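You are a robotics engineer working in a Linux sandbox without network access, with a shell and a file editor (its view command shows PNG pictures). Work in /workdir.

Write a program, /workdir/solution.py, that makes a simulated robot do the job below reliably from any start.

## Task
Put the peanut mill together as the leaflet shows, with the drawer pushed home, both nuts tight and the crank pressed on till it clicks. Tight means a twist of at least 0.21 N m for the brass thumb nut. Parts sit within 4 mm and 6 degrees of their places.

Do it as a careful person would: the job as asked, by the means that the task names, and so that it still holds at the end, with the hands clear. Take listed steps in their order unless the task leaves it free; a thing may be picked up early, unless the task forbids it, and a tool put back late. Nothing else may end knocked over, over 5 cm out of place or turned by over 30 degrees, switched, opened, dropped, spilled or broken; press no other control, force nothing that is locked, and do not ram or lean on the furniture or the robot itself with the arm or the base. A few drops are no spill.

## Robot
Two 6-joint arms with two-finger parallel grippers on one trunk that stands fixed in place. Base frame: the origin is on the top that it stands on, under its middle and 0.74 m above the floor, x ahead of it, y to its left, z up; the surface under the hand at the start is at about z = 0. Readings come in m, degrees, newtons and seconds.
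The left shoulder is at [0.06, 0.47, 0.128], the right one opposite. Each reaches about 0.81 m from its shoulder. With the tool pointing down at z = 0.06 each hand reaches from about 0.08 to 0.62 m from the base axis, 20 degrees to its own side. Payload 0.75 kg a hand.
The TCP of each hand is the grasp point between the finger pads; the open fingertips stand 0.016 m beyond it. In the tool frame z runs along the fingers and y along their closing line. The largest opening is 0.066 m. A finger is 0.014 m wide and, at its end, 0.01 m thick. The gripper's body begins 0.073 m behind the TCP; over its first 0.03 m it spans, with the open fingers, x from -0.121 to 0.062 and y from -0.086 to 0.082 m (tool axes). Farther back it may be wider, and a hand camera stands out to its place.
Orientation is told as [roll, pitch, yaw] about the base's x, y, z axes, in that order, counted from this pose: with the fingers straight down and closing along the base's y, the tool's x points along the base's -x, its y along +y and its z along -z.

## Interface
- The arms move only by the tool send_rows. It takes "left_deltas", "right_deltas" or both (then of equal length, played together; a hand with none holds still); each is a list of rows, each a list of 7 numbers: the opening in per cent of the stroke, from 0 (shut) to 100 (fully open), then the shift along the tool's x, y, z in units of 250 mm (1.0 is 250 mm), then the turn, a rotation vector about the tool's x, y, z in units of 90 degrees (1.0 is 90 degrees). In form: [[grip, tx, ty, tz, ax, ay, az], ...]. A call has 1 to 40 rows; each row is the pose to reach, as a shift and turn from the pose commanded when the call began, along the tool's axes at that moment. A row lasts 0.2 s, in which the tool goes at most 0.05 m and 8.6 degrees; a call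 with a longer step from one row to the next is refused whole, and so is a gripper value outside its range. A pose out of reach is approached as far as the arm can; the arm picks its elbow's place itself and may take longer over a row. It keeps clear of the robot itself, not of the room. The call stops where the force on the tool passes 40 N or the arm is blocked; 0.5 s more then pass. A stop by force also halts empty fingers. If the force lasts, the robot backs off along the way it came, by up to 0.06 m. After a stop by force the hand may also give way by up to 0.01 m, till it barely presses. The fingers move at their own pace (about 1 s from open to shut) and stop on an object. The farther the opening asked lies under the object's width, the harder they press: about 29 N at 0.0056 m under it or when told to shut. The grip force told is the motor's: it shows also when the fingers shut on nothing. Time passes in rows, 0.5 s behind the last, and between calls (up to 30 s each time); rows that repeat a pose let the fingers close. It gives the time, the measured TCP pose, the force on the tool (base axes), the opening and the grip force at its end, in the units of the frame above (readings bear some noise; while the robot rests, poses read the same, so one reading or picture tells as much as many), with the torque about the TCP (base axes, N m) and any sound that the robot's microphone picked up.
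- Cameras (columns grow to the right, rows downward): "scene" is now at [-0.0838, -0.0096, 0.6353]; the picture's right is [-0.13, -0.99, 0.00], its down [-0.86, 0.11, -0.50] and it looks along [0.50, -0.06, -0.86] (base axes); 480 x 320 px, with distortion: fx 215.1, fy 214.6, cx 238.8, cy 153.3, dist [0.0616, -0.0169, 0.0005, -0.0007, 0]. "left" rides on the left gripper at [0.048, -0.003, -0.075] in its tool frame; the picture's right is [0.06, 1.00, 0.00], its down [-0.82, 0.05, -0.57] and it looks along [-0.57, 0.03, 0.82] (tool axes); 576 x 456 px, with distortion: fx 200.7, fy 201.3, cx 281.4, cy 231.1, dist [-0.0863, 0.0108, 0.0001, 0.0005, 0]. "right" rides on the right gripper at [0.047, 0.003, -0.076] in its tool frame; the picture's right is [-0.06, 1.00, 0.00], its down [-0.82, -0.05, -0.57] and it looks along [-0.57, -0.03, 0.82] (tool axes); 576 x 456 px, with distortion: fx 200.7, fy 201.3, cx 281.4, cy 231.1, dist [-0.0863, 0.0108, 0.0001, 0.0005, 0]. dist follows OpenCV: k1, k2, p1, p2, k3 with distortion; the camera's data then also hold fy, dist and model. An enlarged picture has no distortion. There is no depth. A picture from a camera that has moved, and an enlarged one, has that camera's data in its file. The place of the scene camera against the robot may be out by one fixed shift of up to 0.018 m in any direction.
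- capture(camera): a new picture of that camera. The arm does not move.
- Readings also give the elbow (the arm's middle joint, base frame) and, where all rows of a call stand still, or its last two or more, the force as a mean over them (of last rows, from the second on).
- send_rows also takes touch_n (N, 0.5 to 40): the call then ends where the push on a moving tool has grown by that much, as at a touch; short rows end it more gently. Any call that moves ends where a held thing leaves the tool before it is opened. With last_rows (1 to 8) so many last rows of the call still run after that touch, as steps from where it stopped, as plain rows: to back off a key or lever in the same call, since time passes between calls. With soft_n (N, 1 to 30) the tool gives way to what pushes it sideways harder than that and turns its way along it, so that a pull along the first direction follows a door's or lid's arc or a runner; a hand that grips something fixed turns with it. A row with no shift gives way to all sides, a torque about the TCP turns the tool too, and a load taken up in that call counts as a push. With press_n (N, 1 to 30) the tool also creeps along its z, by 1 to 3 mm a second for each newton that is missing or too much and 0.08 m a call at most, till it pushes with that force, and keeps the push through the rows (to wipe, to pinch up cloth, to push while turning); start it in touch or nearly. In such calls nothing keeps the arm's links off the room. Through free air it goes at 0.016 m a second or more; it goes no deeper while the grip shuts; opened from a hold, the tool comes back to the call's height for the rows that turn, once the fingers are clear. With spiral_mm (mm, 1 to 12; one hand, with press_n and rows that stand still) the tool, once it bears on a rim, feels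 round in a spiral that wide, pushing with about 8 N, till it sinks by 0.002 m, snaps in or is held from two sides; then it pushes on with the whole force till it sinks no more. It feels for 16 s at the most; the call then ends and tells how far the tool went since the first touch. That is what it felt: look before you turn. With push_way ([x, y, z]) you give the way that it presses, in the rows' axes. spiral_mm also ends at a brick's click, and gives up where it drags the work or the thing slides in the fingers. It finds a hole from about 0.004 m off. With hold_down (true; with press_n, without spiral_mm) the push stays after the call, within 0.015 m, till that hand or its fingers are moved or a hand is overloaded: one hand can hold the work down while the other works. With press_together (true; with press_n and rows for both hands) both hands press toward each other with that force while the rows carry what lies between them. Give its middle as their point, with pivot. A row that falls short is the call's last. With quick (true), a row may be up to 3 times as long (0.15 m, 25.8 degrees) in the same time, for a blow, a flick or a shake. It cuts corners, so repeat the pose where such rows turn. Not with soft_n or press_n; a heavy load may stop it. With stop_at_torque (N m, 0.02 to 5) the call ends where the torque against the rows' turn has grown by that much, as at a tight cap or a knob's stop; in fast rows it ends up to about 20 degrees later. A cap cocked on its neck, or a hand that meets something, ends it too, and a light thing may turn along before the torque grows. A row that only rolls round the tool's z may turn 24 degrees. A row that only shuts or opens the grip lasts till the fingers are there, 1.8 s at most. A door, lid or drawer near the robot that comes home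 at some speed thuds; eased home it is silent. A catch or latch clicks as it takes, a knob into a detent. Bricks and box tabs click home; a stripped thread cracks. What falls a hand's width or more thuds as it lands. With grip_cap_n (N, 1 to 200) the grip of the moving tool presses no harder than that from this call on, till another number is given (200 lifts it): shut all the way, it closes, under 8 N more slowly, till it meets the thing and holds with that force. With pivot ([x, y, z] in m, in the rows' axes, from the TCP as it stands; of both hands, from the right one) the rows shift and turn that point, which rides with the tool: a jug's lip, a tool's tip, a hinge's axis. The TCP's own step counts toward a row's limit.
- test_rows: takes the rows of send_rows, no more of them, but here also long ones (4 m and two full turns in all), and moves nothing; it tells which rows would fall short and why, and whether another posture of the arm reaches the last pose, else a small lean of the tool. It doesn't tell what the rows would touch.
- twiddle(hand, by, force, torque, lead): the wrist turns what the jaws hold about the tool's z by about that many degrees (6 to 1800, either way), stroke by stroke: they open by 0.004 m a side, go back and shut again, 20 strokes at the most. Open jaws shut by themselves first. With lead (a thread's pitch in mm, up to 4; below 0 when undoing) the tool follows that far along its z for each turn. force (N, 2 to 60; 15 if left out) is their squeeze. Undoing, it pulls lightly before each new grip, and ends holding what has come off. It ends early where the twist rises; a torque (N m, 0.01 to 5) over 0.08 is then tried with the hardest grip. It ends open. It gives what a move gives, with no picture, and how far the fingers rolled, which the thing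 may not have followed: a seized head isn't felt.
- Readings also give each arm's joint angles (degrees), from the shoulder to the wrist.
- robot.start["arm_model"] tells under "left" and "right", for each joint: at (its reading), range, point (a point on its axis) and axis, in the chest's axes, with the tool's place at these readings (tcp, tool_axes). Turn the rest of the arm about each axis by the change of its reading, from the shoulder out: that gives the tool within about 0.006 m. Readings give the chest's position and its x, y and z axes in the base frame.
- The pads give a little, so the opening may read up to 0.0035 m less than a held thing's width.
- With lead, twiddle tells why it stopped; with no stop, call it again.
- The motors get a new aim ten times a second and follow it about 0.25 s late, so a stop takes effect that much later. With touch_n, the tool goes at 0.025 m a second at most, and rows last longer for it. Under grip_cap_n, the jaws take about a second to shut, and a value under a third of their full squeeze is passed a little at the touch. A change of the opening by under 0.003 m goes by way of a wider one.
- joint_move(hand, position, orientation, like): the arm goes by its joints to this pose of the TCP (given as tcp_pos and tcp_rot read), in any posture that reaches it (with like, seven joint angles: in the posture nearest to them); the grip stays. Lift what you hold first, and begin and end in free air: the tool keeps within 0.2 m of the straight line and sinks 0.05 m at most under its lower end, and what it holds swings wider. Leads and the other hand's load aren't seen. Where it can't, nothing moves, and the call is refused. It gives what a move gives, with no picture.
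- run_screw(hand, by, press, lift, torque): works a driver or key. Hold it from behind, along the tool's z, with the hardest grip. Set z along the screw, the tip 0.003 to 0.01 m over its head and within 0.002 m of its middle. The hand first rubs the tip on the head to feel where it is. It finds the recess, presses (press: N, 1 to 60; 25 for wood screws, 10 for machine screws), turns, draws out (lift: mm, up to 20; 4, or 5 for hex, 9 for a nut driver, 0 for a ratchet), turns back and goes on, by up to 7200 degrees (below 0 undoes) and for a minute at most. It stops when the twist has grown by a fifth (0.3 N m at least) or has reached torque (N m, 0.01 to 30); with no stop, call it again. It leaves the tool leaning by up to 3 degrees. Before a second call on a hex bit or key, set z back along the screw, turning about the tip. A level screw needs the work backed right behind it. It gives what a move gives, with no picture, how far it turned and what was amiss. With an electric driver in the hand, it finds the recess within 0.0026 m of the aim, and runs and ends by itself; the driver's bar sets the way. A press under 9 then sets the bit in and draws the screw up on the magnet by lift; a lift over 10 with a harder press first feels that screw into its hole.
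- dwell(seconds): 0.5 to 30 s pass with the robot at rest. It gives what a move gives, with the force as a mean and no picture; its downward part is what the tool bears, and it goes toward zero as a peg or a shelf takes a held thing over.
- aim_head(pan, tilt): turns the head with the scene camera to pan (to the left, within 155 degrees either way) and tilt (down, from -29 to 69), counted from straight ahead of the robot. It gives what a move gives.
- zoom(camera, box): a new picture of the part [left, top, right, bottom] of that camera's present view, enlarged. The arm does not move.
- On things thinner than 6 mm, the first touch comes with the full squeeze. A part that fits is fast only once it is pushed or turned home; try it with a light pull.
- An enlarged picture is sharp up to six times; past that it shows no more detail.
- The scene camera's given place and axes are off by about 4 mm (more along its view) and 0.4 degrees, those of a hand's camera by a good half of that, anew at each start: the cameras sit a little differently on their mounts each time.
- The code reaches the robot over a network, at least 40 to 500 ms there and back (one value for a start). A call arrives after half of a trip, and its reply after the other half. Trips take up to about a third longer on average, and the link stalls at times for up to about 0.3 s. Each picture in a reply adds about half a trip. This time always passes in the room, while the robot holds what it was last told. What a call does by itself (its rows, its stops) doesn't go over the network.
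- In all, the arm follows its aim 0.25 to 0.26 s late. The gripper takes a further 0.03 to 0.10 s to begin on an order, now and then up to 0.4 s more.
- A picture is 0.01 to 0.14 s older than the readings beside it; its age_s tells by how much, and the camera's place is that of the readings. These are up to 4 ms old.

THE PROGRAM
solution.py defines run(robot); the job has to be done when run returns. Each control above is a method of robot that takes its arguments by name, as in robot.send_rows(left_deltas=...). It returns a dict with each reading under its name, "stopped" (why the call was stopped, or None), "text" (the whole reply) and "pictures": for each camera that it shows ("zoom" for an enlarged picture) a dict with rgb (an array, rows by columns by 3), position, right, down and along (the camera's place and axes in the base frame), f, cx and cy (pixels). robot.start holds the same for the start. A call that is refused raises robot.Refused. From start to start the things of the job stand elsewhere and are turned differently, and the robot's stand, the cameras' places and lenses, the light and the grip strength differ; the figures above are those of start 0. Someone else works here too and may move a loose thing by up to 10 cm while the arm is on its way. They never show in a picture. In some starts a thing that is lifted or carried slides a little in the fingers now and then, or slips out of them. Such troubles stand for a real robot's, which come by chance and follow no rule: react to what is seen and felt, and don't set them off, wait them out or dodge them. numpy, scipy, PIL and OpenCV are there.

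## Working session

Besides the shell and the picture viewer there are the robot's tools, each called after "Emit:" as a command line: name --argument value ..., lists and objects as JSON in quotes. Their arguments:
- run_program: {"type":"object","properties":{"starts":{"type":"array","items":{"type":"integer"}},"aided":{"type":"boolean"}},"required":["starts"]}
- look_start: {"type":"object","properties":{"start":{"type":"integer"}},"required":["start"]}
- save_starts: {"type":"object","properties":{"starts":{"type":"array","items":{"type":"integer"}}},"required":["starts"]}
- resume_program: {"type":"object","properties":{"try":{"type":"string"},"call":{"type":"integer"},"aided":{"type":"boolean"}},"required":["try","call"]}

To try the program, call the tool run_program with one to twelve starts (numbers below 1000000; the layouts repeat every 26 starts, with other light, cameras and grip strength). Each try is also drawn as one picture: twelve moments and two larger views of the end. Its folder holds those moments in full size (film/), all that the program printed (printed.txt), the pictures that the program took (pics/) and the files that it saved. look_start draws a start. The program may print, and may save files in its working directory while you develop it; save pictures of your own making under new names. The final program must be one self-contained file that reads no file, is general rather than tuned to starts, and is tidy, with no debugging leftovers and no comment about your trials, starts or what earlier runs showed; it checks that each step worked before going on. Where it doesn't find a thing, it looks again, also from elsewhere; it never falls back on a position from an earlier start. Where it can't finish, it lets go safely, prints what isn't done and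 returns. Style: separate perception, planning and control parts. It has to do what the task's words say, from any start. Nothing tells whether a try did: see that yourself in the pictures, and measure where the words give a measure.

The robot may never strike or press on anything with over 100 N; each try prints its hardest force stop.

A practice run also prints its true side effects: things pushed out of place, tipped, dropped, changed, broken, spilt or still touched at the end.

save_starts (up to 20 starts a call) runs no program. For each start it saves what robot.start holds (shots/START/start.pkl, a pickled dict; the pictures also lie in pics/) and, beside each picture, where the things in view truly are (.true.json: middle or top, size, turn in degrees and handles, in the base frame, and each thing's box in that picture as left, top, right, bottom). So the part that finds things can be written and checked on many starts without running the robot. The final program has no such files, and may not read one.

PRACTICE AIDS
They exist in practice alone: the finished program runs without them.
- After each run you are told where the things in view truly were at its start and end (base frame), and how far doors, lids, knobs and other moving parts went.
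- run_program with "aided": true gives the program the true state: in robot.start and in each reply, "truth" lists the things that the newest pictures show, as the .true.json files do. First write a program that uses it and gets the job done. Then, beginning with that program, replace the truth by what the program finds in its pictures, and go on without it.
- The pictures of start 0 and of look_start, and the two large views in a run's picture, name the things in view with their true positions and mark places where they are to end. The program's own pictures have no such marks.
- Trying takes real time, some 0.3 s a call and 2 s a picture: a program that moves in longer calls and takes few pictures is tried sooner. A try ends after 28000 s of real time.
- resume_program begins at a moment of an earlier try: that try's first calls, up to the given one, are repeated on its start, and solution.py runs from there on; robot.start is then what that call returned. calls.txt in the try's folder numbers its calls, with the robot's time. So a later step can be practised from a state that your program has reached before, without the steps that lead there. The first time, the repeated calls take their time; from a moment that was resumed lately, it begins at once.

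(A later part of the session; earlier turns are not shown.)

```bash
cd /workdir; cp -r dev dev_bak9; export OMP_NUM_THREADS=1 OPENBLAS_NUM_THREADS=1; (python3 dev/dry.py 0 13 > /tmp/dry.txt 2>&1 &) ; cat dev/job.py
```

```text
# ----------------------------------------------------------------------------
# The job
# ----------------------------------------------------------------------------
TRIES = 7
STROKE, FREE_STROKES, MOST_STROKES = 64.0, 34, 70
THREAD_START, DESCENT, TIGHT = 108 * MM, 1.25 * MM * STROKE / 360, 0.22
SEEN_FROM_ABOVE = ("drawer", "hopper", "cover", "crank")
REST = {"left": Pose((0.30, 0.40, 0.24), tool_axes(-15)), "right": Pose((0.30, -0.36, 0.24), tool_axes(25))}
OVERVIEW = {"left": Pose((0.20, 0.22, 0.25), tool_axes(-50)), "right": Pose((0.20, -0.22, 0.25), tool_axes(50))}


class Job:
    def __init__(self, robot):
        self.link = Link(robot)
        self.belief = self.link.belief
        self.sight = Sight(self.link)
        self.planner = Planner(self.sight)
        self.arms = {hand: Arm(self.link, hand) for hand in HANDS}
        self.grasp, self.taken_from, self.homes = None, None, {}
        self.calibrated, self.done = set(), []

    # Looking ----------------------------------------------------------------
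    def survey(self, needed):
        """Find the mill and the loose parts from above. For what is needed, look again and through the hands."""
        loose = [name for name in SEARCH_ORDER if name not in self.done and not self.is_held(name)]
        missing = self.sight.take_stock("scene", loose)
        if missing:
            for hand in HANDS:
                self.rest(hand)
            missing = self.sight.take_stock("scene", missing)
        for hand in HANDS:
            if {"body", needed} & set(missing) and self.load(hand) is None:
                self.travel(hand, OVERVIEW[hand])
                missing = self.sight.take_stock(hand, missing, [hand])
                self.rest(hand)
        if "body" in missing:
            raise Trouble("the mill is not to be seen")

    def inspect(self, name):
        """Find out from close by how a part lies that may have fallen over."""
        for half in own_half_first(name):
            for hand in HANDS:
                self.rest(hand)
            for suspects in self.sight.suspects(name, half)[:4]:
                self.use(half)
                self.arms[half].opening = FULL_GAP
                self.travel(half, self.planner.viewpoint(half, suspects[0].middle))
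                if self.sight.tell_apart(half, name, suspects):
                    return

    def calibrate(self, hand):
        """Show the mill and the fingers to the hand's camera."""
        self.travel(hand, self.planner.viewpoint(hand, self.belief.pose("body").p))
        tips = self.belief.pose(hand)([(0, y, z) for y in (-0.045, 0.045) for z in (0, 0.02)])
        view = self.sight.picture(hand, np.r_[self.sight.thing("body").cloud(0.05), tips], 15 * MM)
        if not (self.sight.measure(view, hand) and self.sight.measure(view, "body", NUDGED)):
            raise Trouble("the mill is not where it was")

    def inspect_mill(self, name):
        """Look whether a part has come to rest on its way into the mill."""
        mill = self.belief.pose("body")
        self.sight.tell_apart("scene", name, [Thing(SHAPES[name].solids, mill * pose) for pose in way_in(name)], "body")

    def sees(self, hand, name, slack):
        view = self.sight.picture(hand, self.sight.thing(name).cloud(0.02), 14 * MM, SHAPES[name].grain)
        return self.sight.measure(view, name, slack)

    def look_at(self, hand, name, slack=NUDGED):
        if not self.sees(hand, name, slack):
            self.belief.forget(name)
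            raise Trouble(f"the {name} is not where it was")

    def look_at_work(self, hand, name):
        """Measure the held part against the mill, from the hand and, where it shows, from above."""
        seat, seen = SEATS[name], set()
        target = seat.place.p * vec(1, 1, 0)
        around = self.belief.pose("body")([target + vec(x, y, 73) * MM for x in (-50, 50) for y in (-50, 50)])
        points = np.r_[self.sight.thing(name).cloud(0.02), around]
        for camera in (hand, "scene") if name in SEEN_FROM_ABOVE else (hand,):
            if camera == "scene":
                points = np.r_[points, self.sight.thing("body").cloud(0.05)]
            view = self.sight.picture(camera, points, 8 * MM)
            for part, slack in (("body", NUDGED), *((guide, ROCKED) for guide in seat.guides), (name, SLIPPED)):
                if self.sight.measure(view, part, slack):
                    seen.add(part)
        if name not in seen or len(seen) < 2:
            raise Trouble(f"the mill or the {name} is not to be seen")

    def check_seated(self, hand, name):
        """Look whether the part sits in its place; in case of doubt look from above as well."""
        seat = self.belief.pose("body") * SEATS[name].place
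        self.belief.put(name, Pose(seat.p, self.belief.pose("body").R @ self.squared(name)), spread(1.2, 1.5, 2), "body")
        for camera in (hand, "scene"):
            view = self.sight.picture(camera, self.sight.thing(name).cloud(0.02), 30 * MM if camera == hand else 0.07)
            self.sight.measure(view, "body")
            if self.sight.measure(view, name, SLIPPED) and self.is_seated(name):
                return
            self.rest(hand)
        raise Trouble(f"the {name} does not sit in its place")

    # What is known ----------------------------------------------------------
    def load(self, hand):
        return next((name for name in SEATS if self.belief.parent.get(name) == hand), None)

    def is_held(self, name):
        return self.belief.parent.get(name) in HANDS

    def holding(self, hand, name):
        """The tool's pose in the frame of the part that it holds."""
        return self.belief.pose(name).inv() * self.belief.pose(hand)

    def has_swung(self, hand, name):
        """Whether a held part has turned so far in the fingers that it has to be taken anew."""
        return np.linalg.norm(self.holding(hand, name).minus(self.grasp.tool)[3:]) > np.radians(12)

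    def in_mill(self, name):
        return self.belief.pose("body").inv() * self.belief.pose(name)

    def level(self, name):
        return level_of(name, self.in_mill(name))

    def squared(self, name):
        """The nearest turn in the mill's frame at which the part fits its place."""
        yaw, period = self.in_mill(name).yaw, SHAPES[name].period
        return about(EZ, yaw - wrap(yaw, period) if period else yaw)

    def is_seated(self, name):
        miss = self.in_mill(name).minus(Pose(SEATS[name].place.p, self.squared(name)))
        return np.linalg.norm(miss[:3]) < 3.4 * MM and np.linalg.norm(miss[3:]) < np.radians(5)

    def has_entered(self, name):
        """Whether the part has been let go somewhere along its way in."""
        return (not self.is_held(name) and off_line(name, self.in_mill(name)) < 6 * MM
                and self.level(name) < SEATS[name].entries[-1] + 1 * MM)

    # Moving -----------------------------------------------------------------
    def travel(self, hand, goal):
        arm = self.arms[hand]
        arm.follow(self.planner.route(hand, goal, max(arm.gap, arm.opening), self.load(hand)))
        arm.glide(goal, speed=0.07)

    def at_rest(self, hand):
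        return np.linalg.norm(self.arms[hand].pose.p - REST[hand].p) < 0.05

    def rest(self, hand):
        if not self.at_rest(hand):
            self.travel(hand, REST[hand])

    def use(self, hand):
        """Get the other hand out of the way, and this one ready for work."""
        self.rest(HANDS[hand == "left"])
        if hand not in self.calibrated:
            self.calibrate(hand)
            self.calibrated.add(hand)

    def reach(self, hand, name, grasp):
        """Put the open fingers around a part."""
        arm = self.arms[hand]
        self.grasp, arm.opening = grasp, grasp.opening
        self.travel(hand, backed_off(self.belief.pose(name) * grasp.tool, grasp.standoff))
        self.planner.tried_grasps.append(self.belief.pose(name) * grasp.tool)
        self.look_at(hand, name)
        arm.settle(backed_off(self.belief.pose(name) * grasp.tool, 0.6 * grasp.standoff), 3 * MM)
        self.look_at(hand, name)
        goal = self.belief.pose(name) * grasp.tool
        arm.glide(goal, speed=0.03, touching=True)
        if (goal.p - arm.pose.p) @ goal.R[:, 2] > 5 * MM:
            raise Trouble(f"the fingers do not get down to the {name}")
        if arm.is_pressing:
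            arm.glide(backed_off(arm.pose, 1 * MM), speed=0.02, touching=True)
        else:
            arm.settle(goal, speed=0.03)

    def is_gripping(self, hand):
        return abs(self.arms[hand].gap - self.grasp.width) < 2.6 * MM

    def lift(self, hand, name, grasp):
        arm = self.arms[hand]
        self.reach(hand, name, grasp)
        arm.set_opening(0.0)
        if not self.is_gripping(hand):
            raise Trouble(f"the {name} is not in the fingers")
        self.planner.tried_grasps.clear()
        if self.belief.parent[name] is None:
            self.taken_from = self.belief.pose(name)
            self.homes.setdefault(name, self.taken_from.p)
        self.belief.put(name, self.belief.pose(name), spread(1.5, 2, 2), hand)
        arm.glide(arm.pose.shifted(30 * MM * EZ))

    def pick(self, hand, name, later_cost=lambda grasp: 0.0):
        """Lift a part in the least awkward way, unless the hand has it already."""
        if self.load(hand) != name:
            cost, grasp = self.planner.best_grasp(hand, name, self.belief.pose(name), later_cost)
            if cost >= FORBIDDEN:
                raise Trouble(f"the {name} stands where it cannot be taken")
            self.lift(hand, name, grasp)

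    def release(self, hand, name, onto=None):
        arm, grasp = self.arms[hand], self.grasp
        self.belief.put(name, self.belief.pose(name), spread(1.5, 1.5, 2), onto)
        arm.set_opening(min(grasp.opening, grasp.width + 16 * MM))
        arm.glide(backed_off(arm.pose, grasp.standoff), speed=0.05)

    def put_down(self, hand, name, place):
        arm = self.arms[hand]

        def tool(lift):
            return place.shifted(lift * EZ) * self.holding(hand, name)

        self.travel(hand, tool(30 * MM))
        self.sees(hand, name, SLIPPED)
        arm.glide(tool(12 * MM))
        for lift in vec(2, -2, -5, -8) * MM:
            arm.glide(tool(lift), speed=0.015, touching=True)
            if arm.pose.p[2] - tool(lift).p[2] > 1.5 * MM and lift < 0:
                break
        self.release(hand, name)

    def put_back(self, hand):
        """Put the held part down where it came from or, if it topples easily, on the bare table."""
        name, place = self.load(hand), self.taken_from
        if name == "spindle" or name in NUTS:
            place = self.planner.meeting_place(name, hand, replace(self.grasp, tool=self.holding(hand, name)), hand)
        self.put_down(hand, name, place)

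    def able_hand(self, name, liked):
        """The hand that holds the part or reaches it; the liked one if both do."""
        if self.is_held(name):
            return self.belief.parent[name]
        return min(HANDS, key=lambda hand: self.planner.best_grasp(hand, name, self.belief.pose(name))[0]
                   - AWKWARD * (hand == liked))

    def hand_over(self, name, taker):
        """Get a nut into a hand, held from straight above. If it stands badly for that, it is moved first."""
        for _ in range(3):
            giver = self.able_hand(name, taker)
            self.use(giver)
            self.pick(giver, name, lambda grasp: regrasp_cost(grasp) * (giver == taker))
            if giver == taker and not regrasp_cost(self.grasp):
                return
            self.put_down(giver, name, self.planner.meeting_place(name, giver, self.grasp, taker))
            self.rest(giver)
        raise Trouble(f"the {taker} hand cannot take the {name}")

    def choose_nuts(self):
        """The nuts are alike: the one that the left hand takes more easily becomes the near one."""
        if all(self.belief.knows(name) and self.belief.parent[name] is None for name in NUTS):
            near, far = (self.planner.best_grasp("left", name, self.belief.pose(name), regrasp_cost)[0] for name in NUTS)
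            if far < near:
                self.belief.swap(*NUTS)

    def stand_up(self, name):
        hand, grasp, place = self.planner.way_to_right(name, [self.homes[part] for part in ROOM_LEFT_BY[name]])
        self.use(hand)
        self.lift(hand, name, grasp)
        self.put_down(hand, name, place)
        self.rest(hand)
        self.belief.forget(name)

    # Fitting ----------------------------------------------------------------
    def aiming(self, hand, name, azimuth):
        """A function for the tool's pose that has the held part upright over its seat, at a given level."""
        seat = SEATS[name]

        def tool(level, aside=(0, 0)):
            middle = self.in_mill("spindle")(EZ * 0.11) if "spindle" in seat.guides else seat.place.p
            place = self.belief.pose("body") * Pose(np.r_[middle[:2] + aside, level])
            return tool_for(place, self.holding(hand, name), azimuth)

        return tool

    def bring(self, hand, name, azimuth=None):
        """Take a part and hold it over its seat. Returns the function that aims it."""
        seat, mill = SEATS[name], self.belief.pose("body")
        if azimuth is None and not SHAPES[name].period:
            azimuth = bearing(self.arms[hand].chain.shoulder, mill(seat.place.p))
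        self.pick(hand, name, lambda grasp: 0.0 if azimuth is not None else sum(self.planner.strain(
            hand, (mill * seat.place).shifted(EZ * lift) * grasp.tool) for lift in (0, 0.23 - seat.place.p[2])))
        tool = self.aiming(hand, name, azimuth)
        self.travel(hand, tool(seat.hover))
        self.look_at_work(hand, name)
        if self.has_swung(hand, name):
            raise Trouble(f"the {name} has swung in the fingers")
        return tool

    def line_up(self, hand, name, tool, entry):
        """Bring the held part to just above the level at which it has to find its way."""
        arm = self.arms[hand]
        if self.level(name) > entry + 30 * MM:
            arm.glide(tool(entry + 20 * MM), speed=0.05)
        arm.glide(tool(min(self.level(name), entry + 16 * MM)), tool(entry + 5 * MM), speed=0.03)
        self.look_at_work(hand, name)

    def feed(self, hand, name, tool, goal, enough=3.5 * MM):
        """Feed the held part in to that level. Where it catches, look again and feel around for the way."""
        arm = self.arms[hand]
        for radius in vec(0, 1.3, 2.0, 2.0, 2.8, 0) * MM:
            if radius:
                level = self.level(name) - 3 * MM
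                circle = [radius * vec(np.cos(a), np.sin(a)) for a in np.linspace(0, 2 * np.pi, 9)]
                arm.glide(*[tool(level, aside) for aside in ((0, 0), *circle, (0, 0))], speed=0.01, touching=True)
            while self.level(name) > goal + enough:
                aim = max(goal, self.level(name) - 12 * MM)
                arm.glide(tool(self.level(name) - 1 * MM), tool(aim), speed=0.02, touching=True)
                if aim == goal or self.level(name) > aim + 3.5 * MM:
                    break
            self.look_at_work(hand, name)
            if self.level(name) < goal + enough:
                return
        way_out = np.linspace(self.level(name), SEATS[name].hover, 6)
        arm.glide(*[tool(level) for level in way_out], speed=0.03, touching=True)
        raise Trouble(f"the {name} does not find its way")

    # The steps --------------------------------------------------------------
    def fit_drawer(self, name, hand="left"):
        self.use(hand)
        if not self.has_entered(name):
            self.insert_drawer(hand, name)
        self.push_drawer_home(hand, name)
        self.check_seated(hand, name)

    def insert_drawer(self, hand, name):
        arm, hover = self.arms[hand], SEATS[name].hover
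        self.pick(hand, name, lambda grasp: self.planner.drawer_pitch(hand, grasp.tool)[0])
        pitch = self.planner.drawer_pitch(hand, self.holding(hand, name))[1]

        def tool(level, aside=(0, 0)):
            return self.belief.pose("body") * drawer_entry(level, pitch).shifted((0, *aside)) * self.holding(hand, name)

        self.travel(hand, tool(hover, (0, 20 * MM)))
        self.look_at_work(hand, name)
        arm.settle(tool(hover))
        self.look_at_work(hand, name)
        arm.settle(tool(4 * MM))
        self.feed(hand, name, tool, -12 * MM)
        self.feed(hand, name, tool, -50 * MM)
        arm.glide(tool(self.level(name), (0, -3.5 * MM)), speed=0.015, touching=True)
        self.release(hand, name, "body")

    def push_drawer_home(self, hand, name):
        """Push against the drawer's front with the fingers shut."""
        arm, home = self.arms[hand], SEATS[name].place

        def short():
            return home.p[0] - self.in_mill(name).p[0]

        def tool(distance):
            return self.belief.pose("body") * drawer_push(distance, *way)

        way = self.planner.way_to_push(hand, short())
        arm.set_opening(0.0)
        self.travel(hand, tool(short() + 8 * MM).shifted(30 * MM * EZ))
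        self.look_at(hand, name, SLIPPED)
        arm.settle(tool(short() + 7 * MM), 2 * MM)
        for distance in (short() / 2, 4 * MM, -12 * MM):
            arm.glide(tool(distance), speed=0.015, touching=True)
        self.belief.put(name, self.belief.pose("body") * home, SLIPPED, "body")
        arm.glide(tool(10 * MM))
        arm.glide(tool(10 * MM).shifted(45 * MM * EZ), speed=0.08)
        arm.set_opening(FULL_GAP)

    def stack(self, name):
        """Take a part and lower it onto the mill."""
        hand = self.able_hand(name, "right")
        self.use(hand)
        seat, tool = SEATS[name], self.bring(hand, name)
        for entry in seat.entries:
            if self.level(name) > entry + 7 * MM:
                self.line_up(hand, name, tool, entry)
            if entry > seat.place.p[2] + 10 * MM:
                self.feed(hand, name, tool, entry - 6 * MM)
        self.feed(hand, name, tool, seat.place.p[2] - 1.5 * MM, enough=4.2 * MM)
        self.release(hand, name, "body")
        self.check_seated(hand, name)

    def fit_nut(self, name):
        side = np.sign(SEATS[name].place.p[1])
        hand, inward = "left" if side > 0 else "right", self.belief.pose("body").yaw - 90 * side
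        if self.has_entered(name):
            self.use(hand)
            self.reach(hand, name, nut_grasp(inward - self.belief.pose(name).yaw))
        else:
            self.choose_nuts()
            self.hand_over(name, hand)
            tool = self.bring(hand, name, inward + STROKE / 2)
            self.line_up(hand, name, tool, SEATS[name].entries[0])
            self.feed(hand, name, tool, THREAD_START - 2.5 * MM, enough=3.6 * MM)
        self.screw(hand, name, side)
        self.release(hand, name, "body")
        self.check_seated(hand, name)

    def screw(self, hand, name, side):
        """Run the nut down in strokes that keep the fingers off the hopper, and prove that it is tight."""
        arm, seat = self.arms[hand], SEATS[name].place
        loose, light = self.grasp.width + 7 * MM, self.grasp.width - 3 * MM

        def tool(strokes):
            height = max(seat.p[2], THREAD_START - strokes * DESCENT)
            return self.belief.pose("body") * Pose(np.r_[seat.p[:2], height]) * nut_grasp(-90 * side).tool

        def back(azimuth=STROKE / 2):
            return -wrap(bearing(tool(0).R[:, 0], (0, 0)) + azimuth - bearing(arm.pose.R[:, 0], (0, 0))), loose

        made = 1 if self.load(hand) else max(1, round((THREAD_START - self.level(name)) / DESCENT))
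        if self.load(hand):
            arm.roll(tool(0).shifted(-1.5 * MM * EZ), (STROKE, 0.0))
        self.belief.put(name, self.belief.pose("body") * seat.shifted(4 * MM * EZ), spread((0.5, 0.5, 4), 1, 2), "body")
        for strokes in range(min(made, FREE_STROKES - 3), FREE_STROKES, 3):
            arm.roll(tool(strokes + 1), back(), *[(STROKE, light), (-STROKE, loose)] * 3)
        proofs = 0
        for _ in range(FREE_STROKES, MOST_STROKES):
            proofs = proofs + 1 if arm.twist_until(TIGHT, STROKE) else 0
            if not self.is_gripping(hand):
                raise Trouble(f"the {name} has left its stud")
            arm.roll(tool(FREE_STROKES), back(STROKE / 2 if proofs < 2 else 0))
            if proofs == 2:
                return
        raise Trouble(f"the {name} does not get tight")

    def fit_crank(self, name, hand="right"):
        self.use(hand)
        if not self.link.has_clicked:
            self.press_crank(hand, name)
        self.check_seated(hand, name)

    def press_crank(self, hand, name):
        arm, seat = self.arms[hand], SEATS[name]
        tool = self.bring(hand, name)
        self.line_up(hand, name, tool, seat.entries[0])
        self.feed(hand, name, tool, seat.entries[0] - 6 * MM)
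        for beyond in vec(-2, 2, 5, 8, 12, 16) * MM:
            if not self.link.has_clicked:
                arm.glide(tool(seat.place.p[2] - beyond), speed=0.015, touching=True)
        arm.glide(tool(self.level(name) + 0.5 * MM), speed=0.015, touching=True)
        if not self.link.has_clicked:
            raise Trouble("the crank does not click")
        self.release(hand, name, "body")

    # The whole job ----------------------------------------------------------
    def recover(self, name, may_have_fallen):
        """Get the empty hands clear after a step has failed, and find out where things are."""
        for hand, arm in self.arms.items():
            if self.load(hand) and not self.is_gripping(hand):
                self.belief.put(name, self.belief.pose(name), SLIPPED, "body")
                may_have_fallen = True
            if self.load(hand) and (not self.sees(hand, name, 9 * SLIPPED) or self.has_swung(hand, name)):
                self.put_back(hand)
                may_have_fallen = True
            if not self.load(hand) and not self.at_rest(hand):
                if arm.squeeze > 3:
                    arm.set_opening(min(arm.gap + 12 * MM, FULL_GAP))
                if arm.pose.p[2] < 0.22:
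                    arm.glide(backed_off(arm.pose, 30 * MM), speed=0.25)
                self.rest(hand)
        if self.belief.knows(name) and not self.is_held(name) and not self.has_entered(name):
            self.belief.forget(name)
        self.locate(name, may_have_fallen)

    def locate(self, name, may_have_fallen=False):
        """Find a part; if it has fallen over, stand it up again."""
        for _ in range(4):
            self.survey(name)
            if not self.belief.knows(name):
                self.inspect_mill(name)
            if not self.belief.knows(name) or (may_have_fallen and self.belief.parent[name] is None):
                self.inspect(name)
            if not self.belief.knows(name):
                raise Trouble(f"the {name} is not to be seen")
            if name not in HOLDS or self.is_held(name) or self.belief.pose(name).lean < FALLEN_OVER:
                return
            self.stand_up(name)
            may_have_fallen = True
        raise Trouble(f"the {name} does not stay upright")

    def attempt(self, step, name):
        for attempt in range(TRIES):
            try:
                if attempt:
                    self.recover(name, may_have_fallen=attempt > 1)
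                elif not self.belief.knows(name):
                    self.locate(name)
                return step(name)
            except Trouble:
                if attempt == TRIES - 1:
                    raise

    def clear_away(self):
        """Put back what a hand still holds, and get the hands clear."""
        for hand, arm in self.arms.items():
            for _ in range(2):
                with suppress(Trouble):
                    if self.load(hand) and self.is_gripping(hand):
                        self.put_back(hand)
            with suppress(Trouble):
                if arm.squeeze > 3:
                    arm.set_opening(min(arm.gap + 12 * MM, FULL_GAP))
                self.rest(hand)

    def out_of_place(self):
        """The parts in view that a last look from above does not find in their places."""
        for hand in HANDS:
            self.rest(hand)
        view = self.sight.picture("scene", np.concatenate([self.sight.thing(name).cloud(0.05) for name in SHAPES]), 0.01)
        self.sight.measure(view, "body", NUDGED)
        return [name for name in SEEN_FROM_ABOVE if not (self.sight.measure(view, name, SLIPPED) and self.is_seated(name))]

    def assemble(self):
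        steps = {"drawer": self.fit_drawer, "ring": self.stack, "spindle": self.stack, "hopper": self.stack,
                 "near nut": self.fit_nut, "far nut": self.fit_nut, "cover": self.stack, "crank": self.fit_crank}
        try:
            for name, step in steps.items():
                self.attempt(step, name)
                self.done.append(name)
                self.link.sounds = ""
            doubtful = self.out_of_place()
            print(f"Fitted, but not seen in place: {', '.join(doubtful)}" if doubtful else "The mill is put together.")
        except Trouble as trouble:
            print(f"Stopped, because {trouble}. Not fitted:", ", ".join(name for name in steps if name not in self.done))
        finally:
            self.clear_away()


def run(robot):
    Job(robot).assemble()
```

```bash
cd /workdir; cat dev/head.py dev/geo.py dev/link.py dev/arm.py dev/kin.py dev/build.py
```

```text
"""Put the peanut mill together as its leaflet shows.

Perception fits the outlines of the parts to the pictures and keeps one Kalman filter over the parts,
the cameras and the arms' errors. Planning picks grasps and paths that are in reach and clear of
everything else. Control moves the soft joints with their friction allowed for. The job checks every
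step by sight or feel and repeats it where it has not worked.
"""
from contextlib import suppress
from dataclasses import dataclass, replace
from functools import cached_property

import cv2
import numpy as np
from scipy.spatial import ConvexHull
from scipy.spatial.transform import Rotation

HANDS = ("left", "right")


class Trouble(Exception):
    """A step did not work."""
# ----------------------------------------------------------------------------
# Geometry
# ----------------------------------------------------------------------------
MM = 0.001
EX, EY, EZ = np.eye(3)
TOOL_DOWN = np.diag([-1.0, 1.0, -1.0])


def vec(*values):
    return np.array(values, float)


def unit(v):
    return v / (np.linalg.norm(v, axis=-1, keepdims=True) + 1e-12)


def rot(rotvec):
    return cv2.Rodrigues(np.array(rotvec, float))[0]


def rotvec_of(R):
    sine, cosine = vec(R[2, 1] - R[1, 2], R[0, 2] - R[2, 0], R[1, 0] - R[0, 1]) / 2, (np.trace(R) - 1) / 2
    if cosine < -0.9:
        return Rotation.from_matrix(R).as_rotvec()
    size = np.linalg.norm(sine) + 1e-15
    return sine * np.arctan2(size, cosine) / size


def about(axis, degrees):
    return rot(np.asarray(axis, float) * np.radians(degrees))


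def rot_between(a, b):
    """The smallest rotation that takes direction a to direction b."""
    axis = np.cross(a, b)
    return rot(unit(axis) * np.arctan2(np.linalg.norm(axis), a @ b))


def wrap(degrees, period=360.0):
    return (degrees + period / 2) % period - period / 2


class Pose:
    """A rigid frame: rotation matrix R and origin p."""

    def __init__(self, p=(0, 0, 0), R=None):
        self.p = np.array(p, float)
        self.R = np.eye(3) if R is None else np.array(R, float)

    def __mul__(self, other):
        return Pose(self.p + self.R @ other.p, self.R @ other.R)

    def __call__(self, points):
        return np.asarray(points, float) @ self.R.T + self.p

    def inv(self):
        return Pose(-self.R.T @ self.p, self.R.T)

    def shifted(self, offset):
        return Pose(self.p + offset, self.R)

    def nudged(self, step):
        """Shift by step[:3] and turn about the own origin by step[3:], both in the outer axes."""
        return Pose(self.p + step[:3], rot(step[3:]) @ self.R)

    def minus(self, other):
        """The step by which `other` has to be nudged to become this pose."""
        return np.concatenate([self.p - other.p, rotvec_of(self.R @ other.R.T)])

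    @property
    def yaw(self):
        return np.degrees(np.arctan2(self.R[1, 0], self.R[0, 0]))

    @property
    def lean(self):
        return np.degrees(np.arccos(np.clip(self.R[2, 2], -1, 1)))


def apart(a, b):
    """How far two poses are apart (m), a turn counting by its effect at 40 mm."""
    return np.linalg.norm(a.minus(b) * vec(1, 1, 1, 0.04, 0.04, 0.04))


def upright(p, yaw=0.0):
    return Pose(p, about(EZ, yaw))
# ----------------------------------------------------------------------------
# Control: the link to the robot
# ----------------------------------------------------------------------------
class Link:
    """Makes the robot's calls and passes the newest joint readings on to the belief."""

    def __init__(self, robot):
        self.robot, self.readings, self.sounds = robot, robot.start, ""
        self.chains = {hand: Chain(robot.start, hand) for hand in HANDS}
        self.belief = Belief(self.chains, {hand: self._angles(hand) for hand in HANDS})

    def _angles(self, hand):
        """The joint readings, refined by the finer reading of the tool's pose."""
        rough = np.radians(self.readings[hand + "_joint angles"])[Chain.MOVING]
        fine = self.chains[hand].inverse(read_pose(self.readings, hand), rough)
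        return rough if fine is None or np.abs(fine - rough).max() > 0.05 else fine

    def call(self, name, **arguments):
        try:
            reply = getattr(self.robot, name)(**arguments)
        except self.robot.Refused as refusal:
            raise Trouble(f"the robot refused a call: {refusal}") from refusal
        if "clock" in reply:
            self.readings = reply
            self.sounds += "".join(line for line in reply["text"].splitlines() if line.startswith("heard"))
            for hand in HANDS:
                self.belief.read_joints(hand, self._angles(hand))
        return reply

    @property
    def has_clicked(self):
        return "snap" in self.sounds or "click" in self.sounds

    def gap(self, hand):
        return self.readings[hand + "_finger_gap"]
# ----------------------------------------------------------------------------
# Control: moving an arm
# ----------------------------------------------------------------------------
FULL_GAP = 66 * MM
TREMOR = np.radians(0.16)
ROLL_STEP = 23.0


def dead_band(chain, q):
    """How far a command has to lead each joint before it moves; the shoulder's grows with the load on it."""
    points = chain.links(q)[1]
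    return np.radians([0.31, 0.05 + 1.5 * np.linalg.norm((points[4] - points[1])[:2]), 0.45, 0.18, 0.18, 0.23])


class Friction:
    """Learns each soft joint's sag and the size of its dead band from moves in free air (a Kalman filter)."""

    def __init__(self):
        self.sag, self.scale = np.zeros(6), np.ones(6)
        self.P = np.array([np.diag([np.radians(0.4), 0.2]) ** 2] * 6)

    def loosen(self, sag, scale=0.0):
        self.P[:, 0, 0] += np.radians(sag) ** 2
        self.P[:, 1, 1] += scale ** 2

    def learn(self, lead, sense, band):
        """Take in by how much the command leads the joints at the end of a move."""
        surprise = lead - self.sag - sense * band * self.scale
        H, noise = np.c_[np.ones(6), sense * band], (TREMOR + band * (1 - np.abs(sense))) ** 2
        if np.any(surprise ** 2 > 16 * (np.einsum("ja,jab,jb->j", H, self.P, H) + noise)):
            self.loosen(np.degrees(surprise))
        PH = np.einsum("jab,jb->ja", self.P, H)
        gain = PH / (np.sum(H * PH, 1) + noise)[:, None]
        self.scale = np.clip(self.scale + gain[:, 1] * surprise, 0.5, 1.8)
        self.sag = self.sag + gain[:, 0] * surprise
        self.P -= gain[:, :, None] * PH[:, None, :]


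class Arm:
    """One arm. Poses given to it are true ones: it allows for the joints' offsets and for their friction."""

    def __init__(self, link, hand):
        self.link, self.hand = link, hand
        self.belief, self.chain = link.belief, link.chains[hand]
        self.friction, self.sense = Friction(), np.zeros(6)
        self.aim = self.angles.copy()
        self.opening = FULL_GAP

    @property
    def angles(self):
        return self.belief.angles[self.hand]

    @property
    def true_angles(self):
        return self.angles + self.belief.joint_error(self.hand)

    @property
    def pose(self):
        return self.belief.pose(self.hand)

    @property
    def gap(self):
        return self.link.gap(self.hand)

    @property
    def squeeze(self):
        return self.link.readings[self.hand + "_grip_force"]

    @property
    def is_pressing(self):
        """Whether the force on the tool is more than the joints' friction accounts for."""
        return np.linalg.norm(self.link.readings[self.hand + "_force"]) > 12

    def send(self, poses, openings=None, **options):
        """Send rows, given as poses relative to the commanded pose."""
        grips = np.clip(100 * np.array(openings or [self.opening] * len(poses)) / FULL_GAP, 0, 100)
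        rows = [np.r_[grip, pose.p / 0.25, rotvec_of(pose.R) / (np.pi / 2)].tolist() for grip, pose in zip(grips, poses)]
        return self.link.call("send_rows", **{self.hand + "_deltas": rows}, **options)

    def set_opening(self, opening):
        self.opening = opening
        self.friction.loosen(0.15)
        return self.send([Pose()] * 2)

    def lead(self, q):
        return self.friction.sag + self.sense * self.friction.scale * dead_band(self.chain, q)

    def forget_aim(self):
        """A stop sets the command to the measured pose."""
        self.friction.loosen(0.3)
        self.aim = self.angles.copy()

    def check(self, reply):
        if reply["stopped"]:
            self.forget_aim()
            raise Trouble(f"the {self.hand} arm was stopped: {reply['stopped']}")
        if "out of reach" in reply["text"]:
            self.forget_aim()
            raise Trouble(f"the {self.hand} arm fell short")

    def follow(self, path, touching=False, **options):
        """Go through the true joint angles of the path."""
        targets = np.array(path) - self.belief.joint_error(self.hand)
        before, commands = self.angles.copy(), []
        for previous, target in zip([before, *targets], targets):
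            self.sense = np.clip(self.sense + (target - previous) / (0.4 * TREMOR), -1, 1)
            commands.append(target + self.lead(target))
        commands = self._subdivided(commands) + commands[-1:]
        for first in range(0, len(commands), 40):
            part, origin = commands[first:first + 40], self.chain.forward(self.aim).inv()
            reply = self.send([origin * self.chain.forward(q) for q in part], **options)
            self.aim = part[-1]
            self.check(reply)
        moved = np.linalg.norm(self.angles - before)
        self.friction.loosen(0.9 * moved, 0.06 * moved)
        if not touching:
            self.friction.learn(self.aim - self.angles, self.sense, dead_band(self.chain, self.angles))
        return reply

    def _subdivided(self, commands):
        """The commands with more put between them where a step would be too long for one row."""
        result = []
        for a, b in zip([self.aim, *commands], commands):
            step = self.chain.forward(b).minus(self.chain.forward(a))
            pieces = int(max(np.linalg.norm(step[:3]) / 0.042, np.linalg.norm(step[3:]) / 0.13)) + 1
            result += list(np.linspace(a, b, pieces + 1)[1:])
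        return result

    def glide(self, *goals, speed=0.04, touching=False):
        """Move the tool in straight lines through the goals, at about that many metres a second."""
        path = [self.true_angles]
        for goal in goals:
            path += straight_path(self.chain, path[-1], goal, speed)
        return self.follow(path[1:], touching)

    def settle(self, goal, tolerance=1.6 * MM, speed=0.04):
        """Move to a pose in free air and correct it a few times."""
        for _ in range(3):
            if apart(self.pose, goal) > tolerance:
                self.glide(goal, speed=speed)

    def roll(self, pose, *steps):
        """Aim at the pose and roll the wrist by each (degrees, opening) of the steps, the fingers moving first.

        Rolling shakes the other joints' friction loose, so their commands get no lead.
        """
        q = self.chain.inverse(pose, self.true_angles)
        if q is None:
            raise Trouble("a pose is out of reach")
        self.sense, free = np.zeros(6), steps[-1][1] > self.gap or len(steps) > 1
        start = np.r_[(q - self.belief.joint_error(self.hand) + self.lead(q))[:5], self.aim[5]]
        shift = self.chain.forward(self.aim).inv() * self.chain.forward(start)
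        rows, openings, turned = [Pose()], [steps[0][1]], 0.0
        for degrees, self.opening in steps:
            angles = np.linspace(turned, turned + degrees, int(np.ceil(abs(degrees) / ROLL_STEP)) + 1)
            rows += [shift * Pose(R=about(EZ, angle)) for angle in (*angles, angles[-1])]
            openings += [self.opening] * (len(angles) + 1)
            turned = angles[-1]
        reply = self.send(rows, openings)
        way = np.sign(self.chain.links(start)[2][5] @ self.chain.forward(start).R[:, 2])
        self.aim = start + np.eye(6)[5] * way * np.radians(turned)
        self.check(reply)
        if free:
            lead = np.r_[(self.aim - self.angles)[:5], self.friction.sag[5]]
            self.friction.loosen(0.1)
            self.friction.learn(lead, self.sense, dead_band(self.chain, q))

    def twist_until(self, torque, degrees):
        """Shut the fingers and roll the wrist, by so many degrees at most. Returns whether it met that torque."""
        angles, self.opening = np.linspace(0, degrees, int(degrees / 7) + 2), 0.0
        reply = self.send([Pose(R=about(EZ, angle)) for angle in (0, *angles)], stop_at_torque=torque)
        if reply["stopped"]:
            self.forget_aim()
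        else:
            self.aim = self.chain.inverse(self.chain.forward(self.aim) * Pose(R=about(EZ, degrees)), self.angles)
        return "torque" in (reply["stopped"] or "")
# ----------------------------------------------------------------------------
# Planning: arm kinematics
# ----------------------------------------------------------------------------
class Chain:
    """Forward and inverse kinematics of one arm, in the base frame, with six joint angles in radians."""

    MOVING = [0, 1, 3, 4, 5, 6]

    def __init__(self, start, hand):
        model = start["arm_model"][hand]
        chest = Pose(start["chest position"], Rotation.from_matrix(np.array(start["chest axes"]).T).as_matrix())
        self.rest = np.radians(model["at"])[self.MOVING]
        self.limits = np.radians(model["range"])[self.MOVING]
        self.points = chest(np.array(model["point"])[self.MOVING])
        self.axes = unit(np.array(model["axis"])[self.MOVING] @ chest.R.T)
        self.tool = chest * Pose(model["tcp"], Rotation.from_matrix(np.array(model["tool_axes"]).T).as_matrix())
        self.shoulder = self.points[1]

    def links(self, q):
        """The tool's pose and each joint's point and axis."""
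        R, p = np.eye(3), np.zeros(3)
        points, axes = np.zeros((6, 3)), np.zeros((6, 3))
        for j, angle in enumerate(q - self.rest):
            points[j], axes[j] = R @ self.points[j] + p, R @ self.axes[j]
            R = R @ rot(angle * self.axes[j])
            p = points[j] - R @ self.points[j]
        return Pose(p, R) * self.tool, points, axes

    def forward(self, q):
        return self.links(q)[0]

    def natural(self, pose):
        """The joint angles that give the pose with the elbow up and the forearm not rolled over, or None."""
        wrist = pose.p - 0.2 * pose.R[:, 2] - self.shoulder
        q = np.radians([0, 0, 90, 0, 70, 0])
        q[0] = np.arctan2(wrist[1], wrist[0]) * np.sign(self.axes[0, 2])
        tool, _, axes = self.links(q)
        q[5] = rotvec_of(rot_between(pose.R[:, 2], tool.R[:, 2]) @ pose.R @ tool.R.T) @ axes[5]
        return self.inverse(pose, q)

    def inverse(self, pose, q):
        """The joint angles nearest to q that give the pose, or None."""
        scale = vec(1, 1, 1, 0.2, 0.2, 0.2)
        low, high = np.minimum(self.limits[:, 0] + 0.02, q - 0.005), np.maximum(self.limits[:, 1] - 0.02, q + 0.005)
        for _ in range(40):
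            tool, points, axes = self.links(q)
            error = pose.minus(tool) * scale
            if np.linalg.norm(error) < 1e-6:
                return q if np.all((q > low) & (q < high)) else None
            J = (np.hstack([np.cross(axes, tool.p - points), axes]) * scale).T
            step = np.linalg.solve(J.T @ J + 1e-6 * np.eye(6), J.T @ error)
            q = q + step * min(1.0, 0.4 / np.abs(step).max())
        return None


def read_pose(readings, hand):
    turn = Rotation.from_euler("xyz", readings[hand + "_tcp_rot"], degrees=True).as_matrix()
    return Pose(readings[hand + "_tcp_pos"], turn @ TOOL_DOWN)
"""build.py [final | dev] [trial file] [checkpoint file]"""
import sys,base64,os
sys.argv[2:]=[a if a=='-' else os.path.abspath(a) for a in sys.argv[2:]]; os.chdir('/workdir/dev')
mods='head geo mat solids shapes edges search belief sight kin plan parts link arm job'.split()
src='\n\n'.join(open(m+'.py').read().rstrip('\n')+'\n' for m in mods)
if sys.argv[1]=='dev':
    DEV=dict(trace='survey inspect stand_up calibrate lift release fit_drawer push_drawer_home stack check_seated fit_nut hand_over press_crank screw recover put_down put_back inspect_mill fit_crank clear_away'.split(),
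             marks='calibrate fit_drawer push_drawer_home stack fit_nut hand_over fit_crank screw recover stand_up'.split(),dq=os.environ.get('DQ'),nuts=os.environ.get('NUTS'))
    if len(sys.argv)>2 and sys.argv[2]!='-': src+='\n\n'+open(sys.argv[2]).read()
    if len(sys.argv)>3: DEV['state']=base64.b64encode(open(sys.argv[3],'rb').read()).decode()
    src+='\nDEV=%r\n'%DEV+open('devtail.py').read()
open('/workdir/solution.py','w').write(src)
compile(src,'solution.py','exec'); print('built',len(src.split('\n')),'lines')
```

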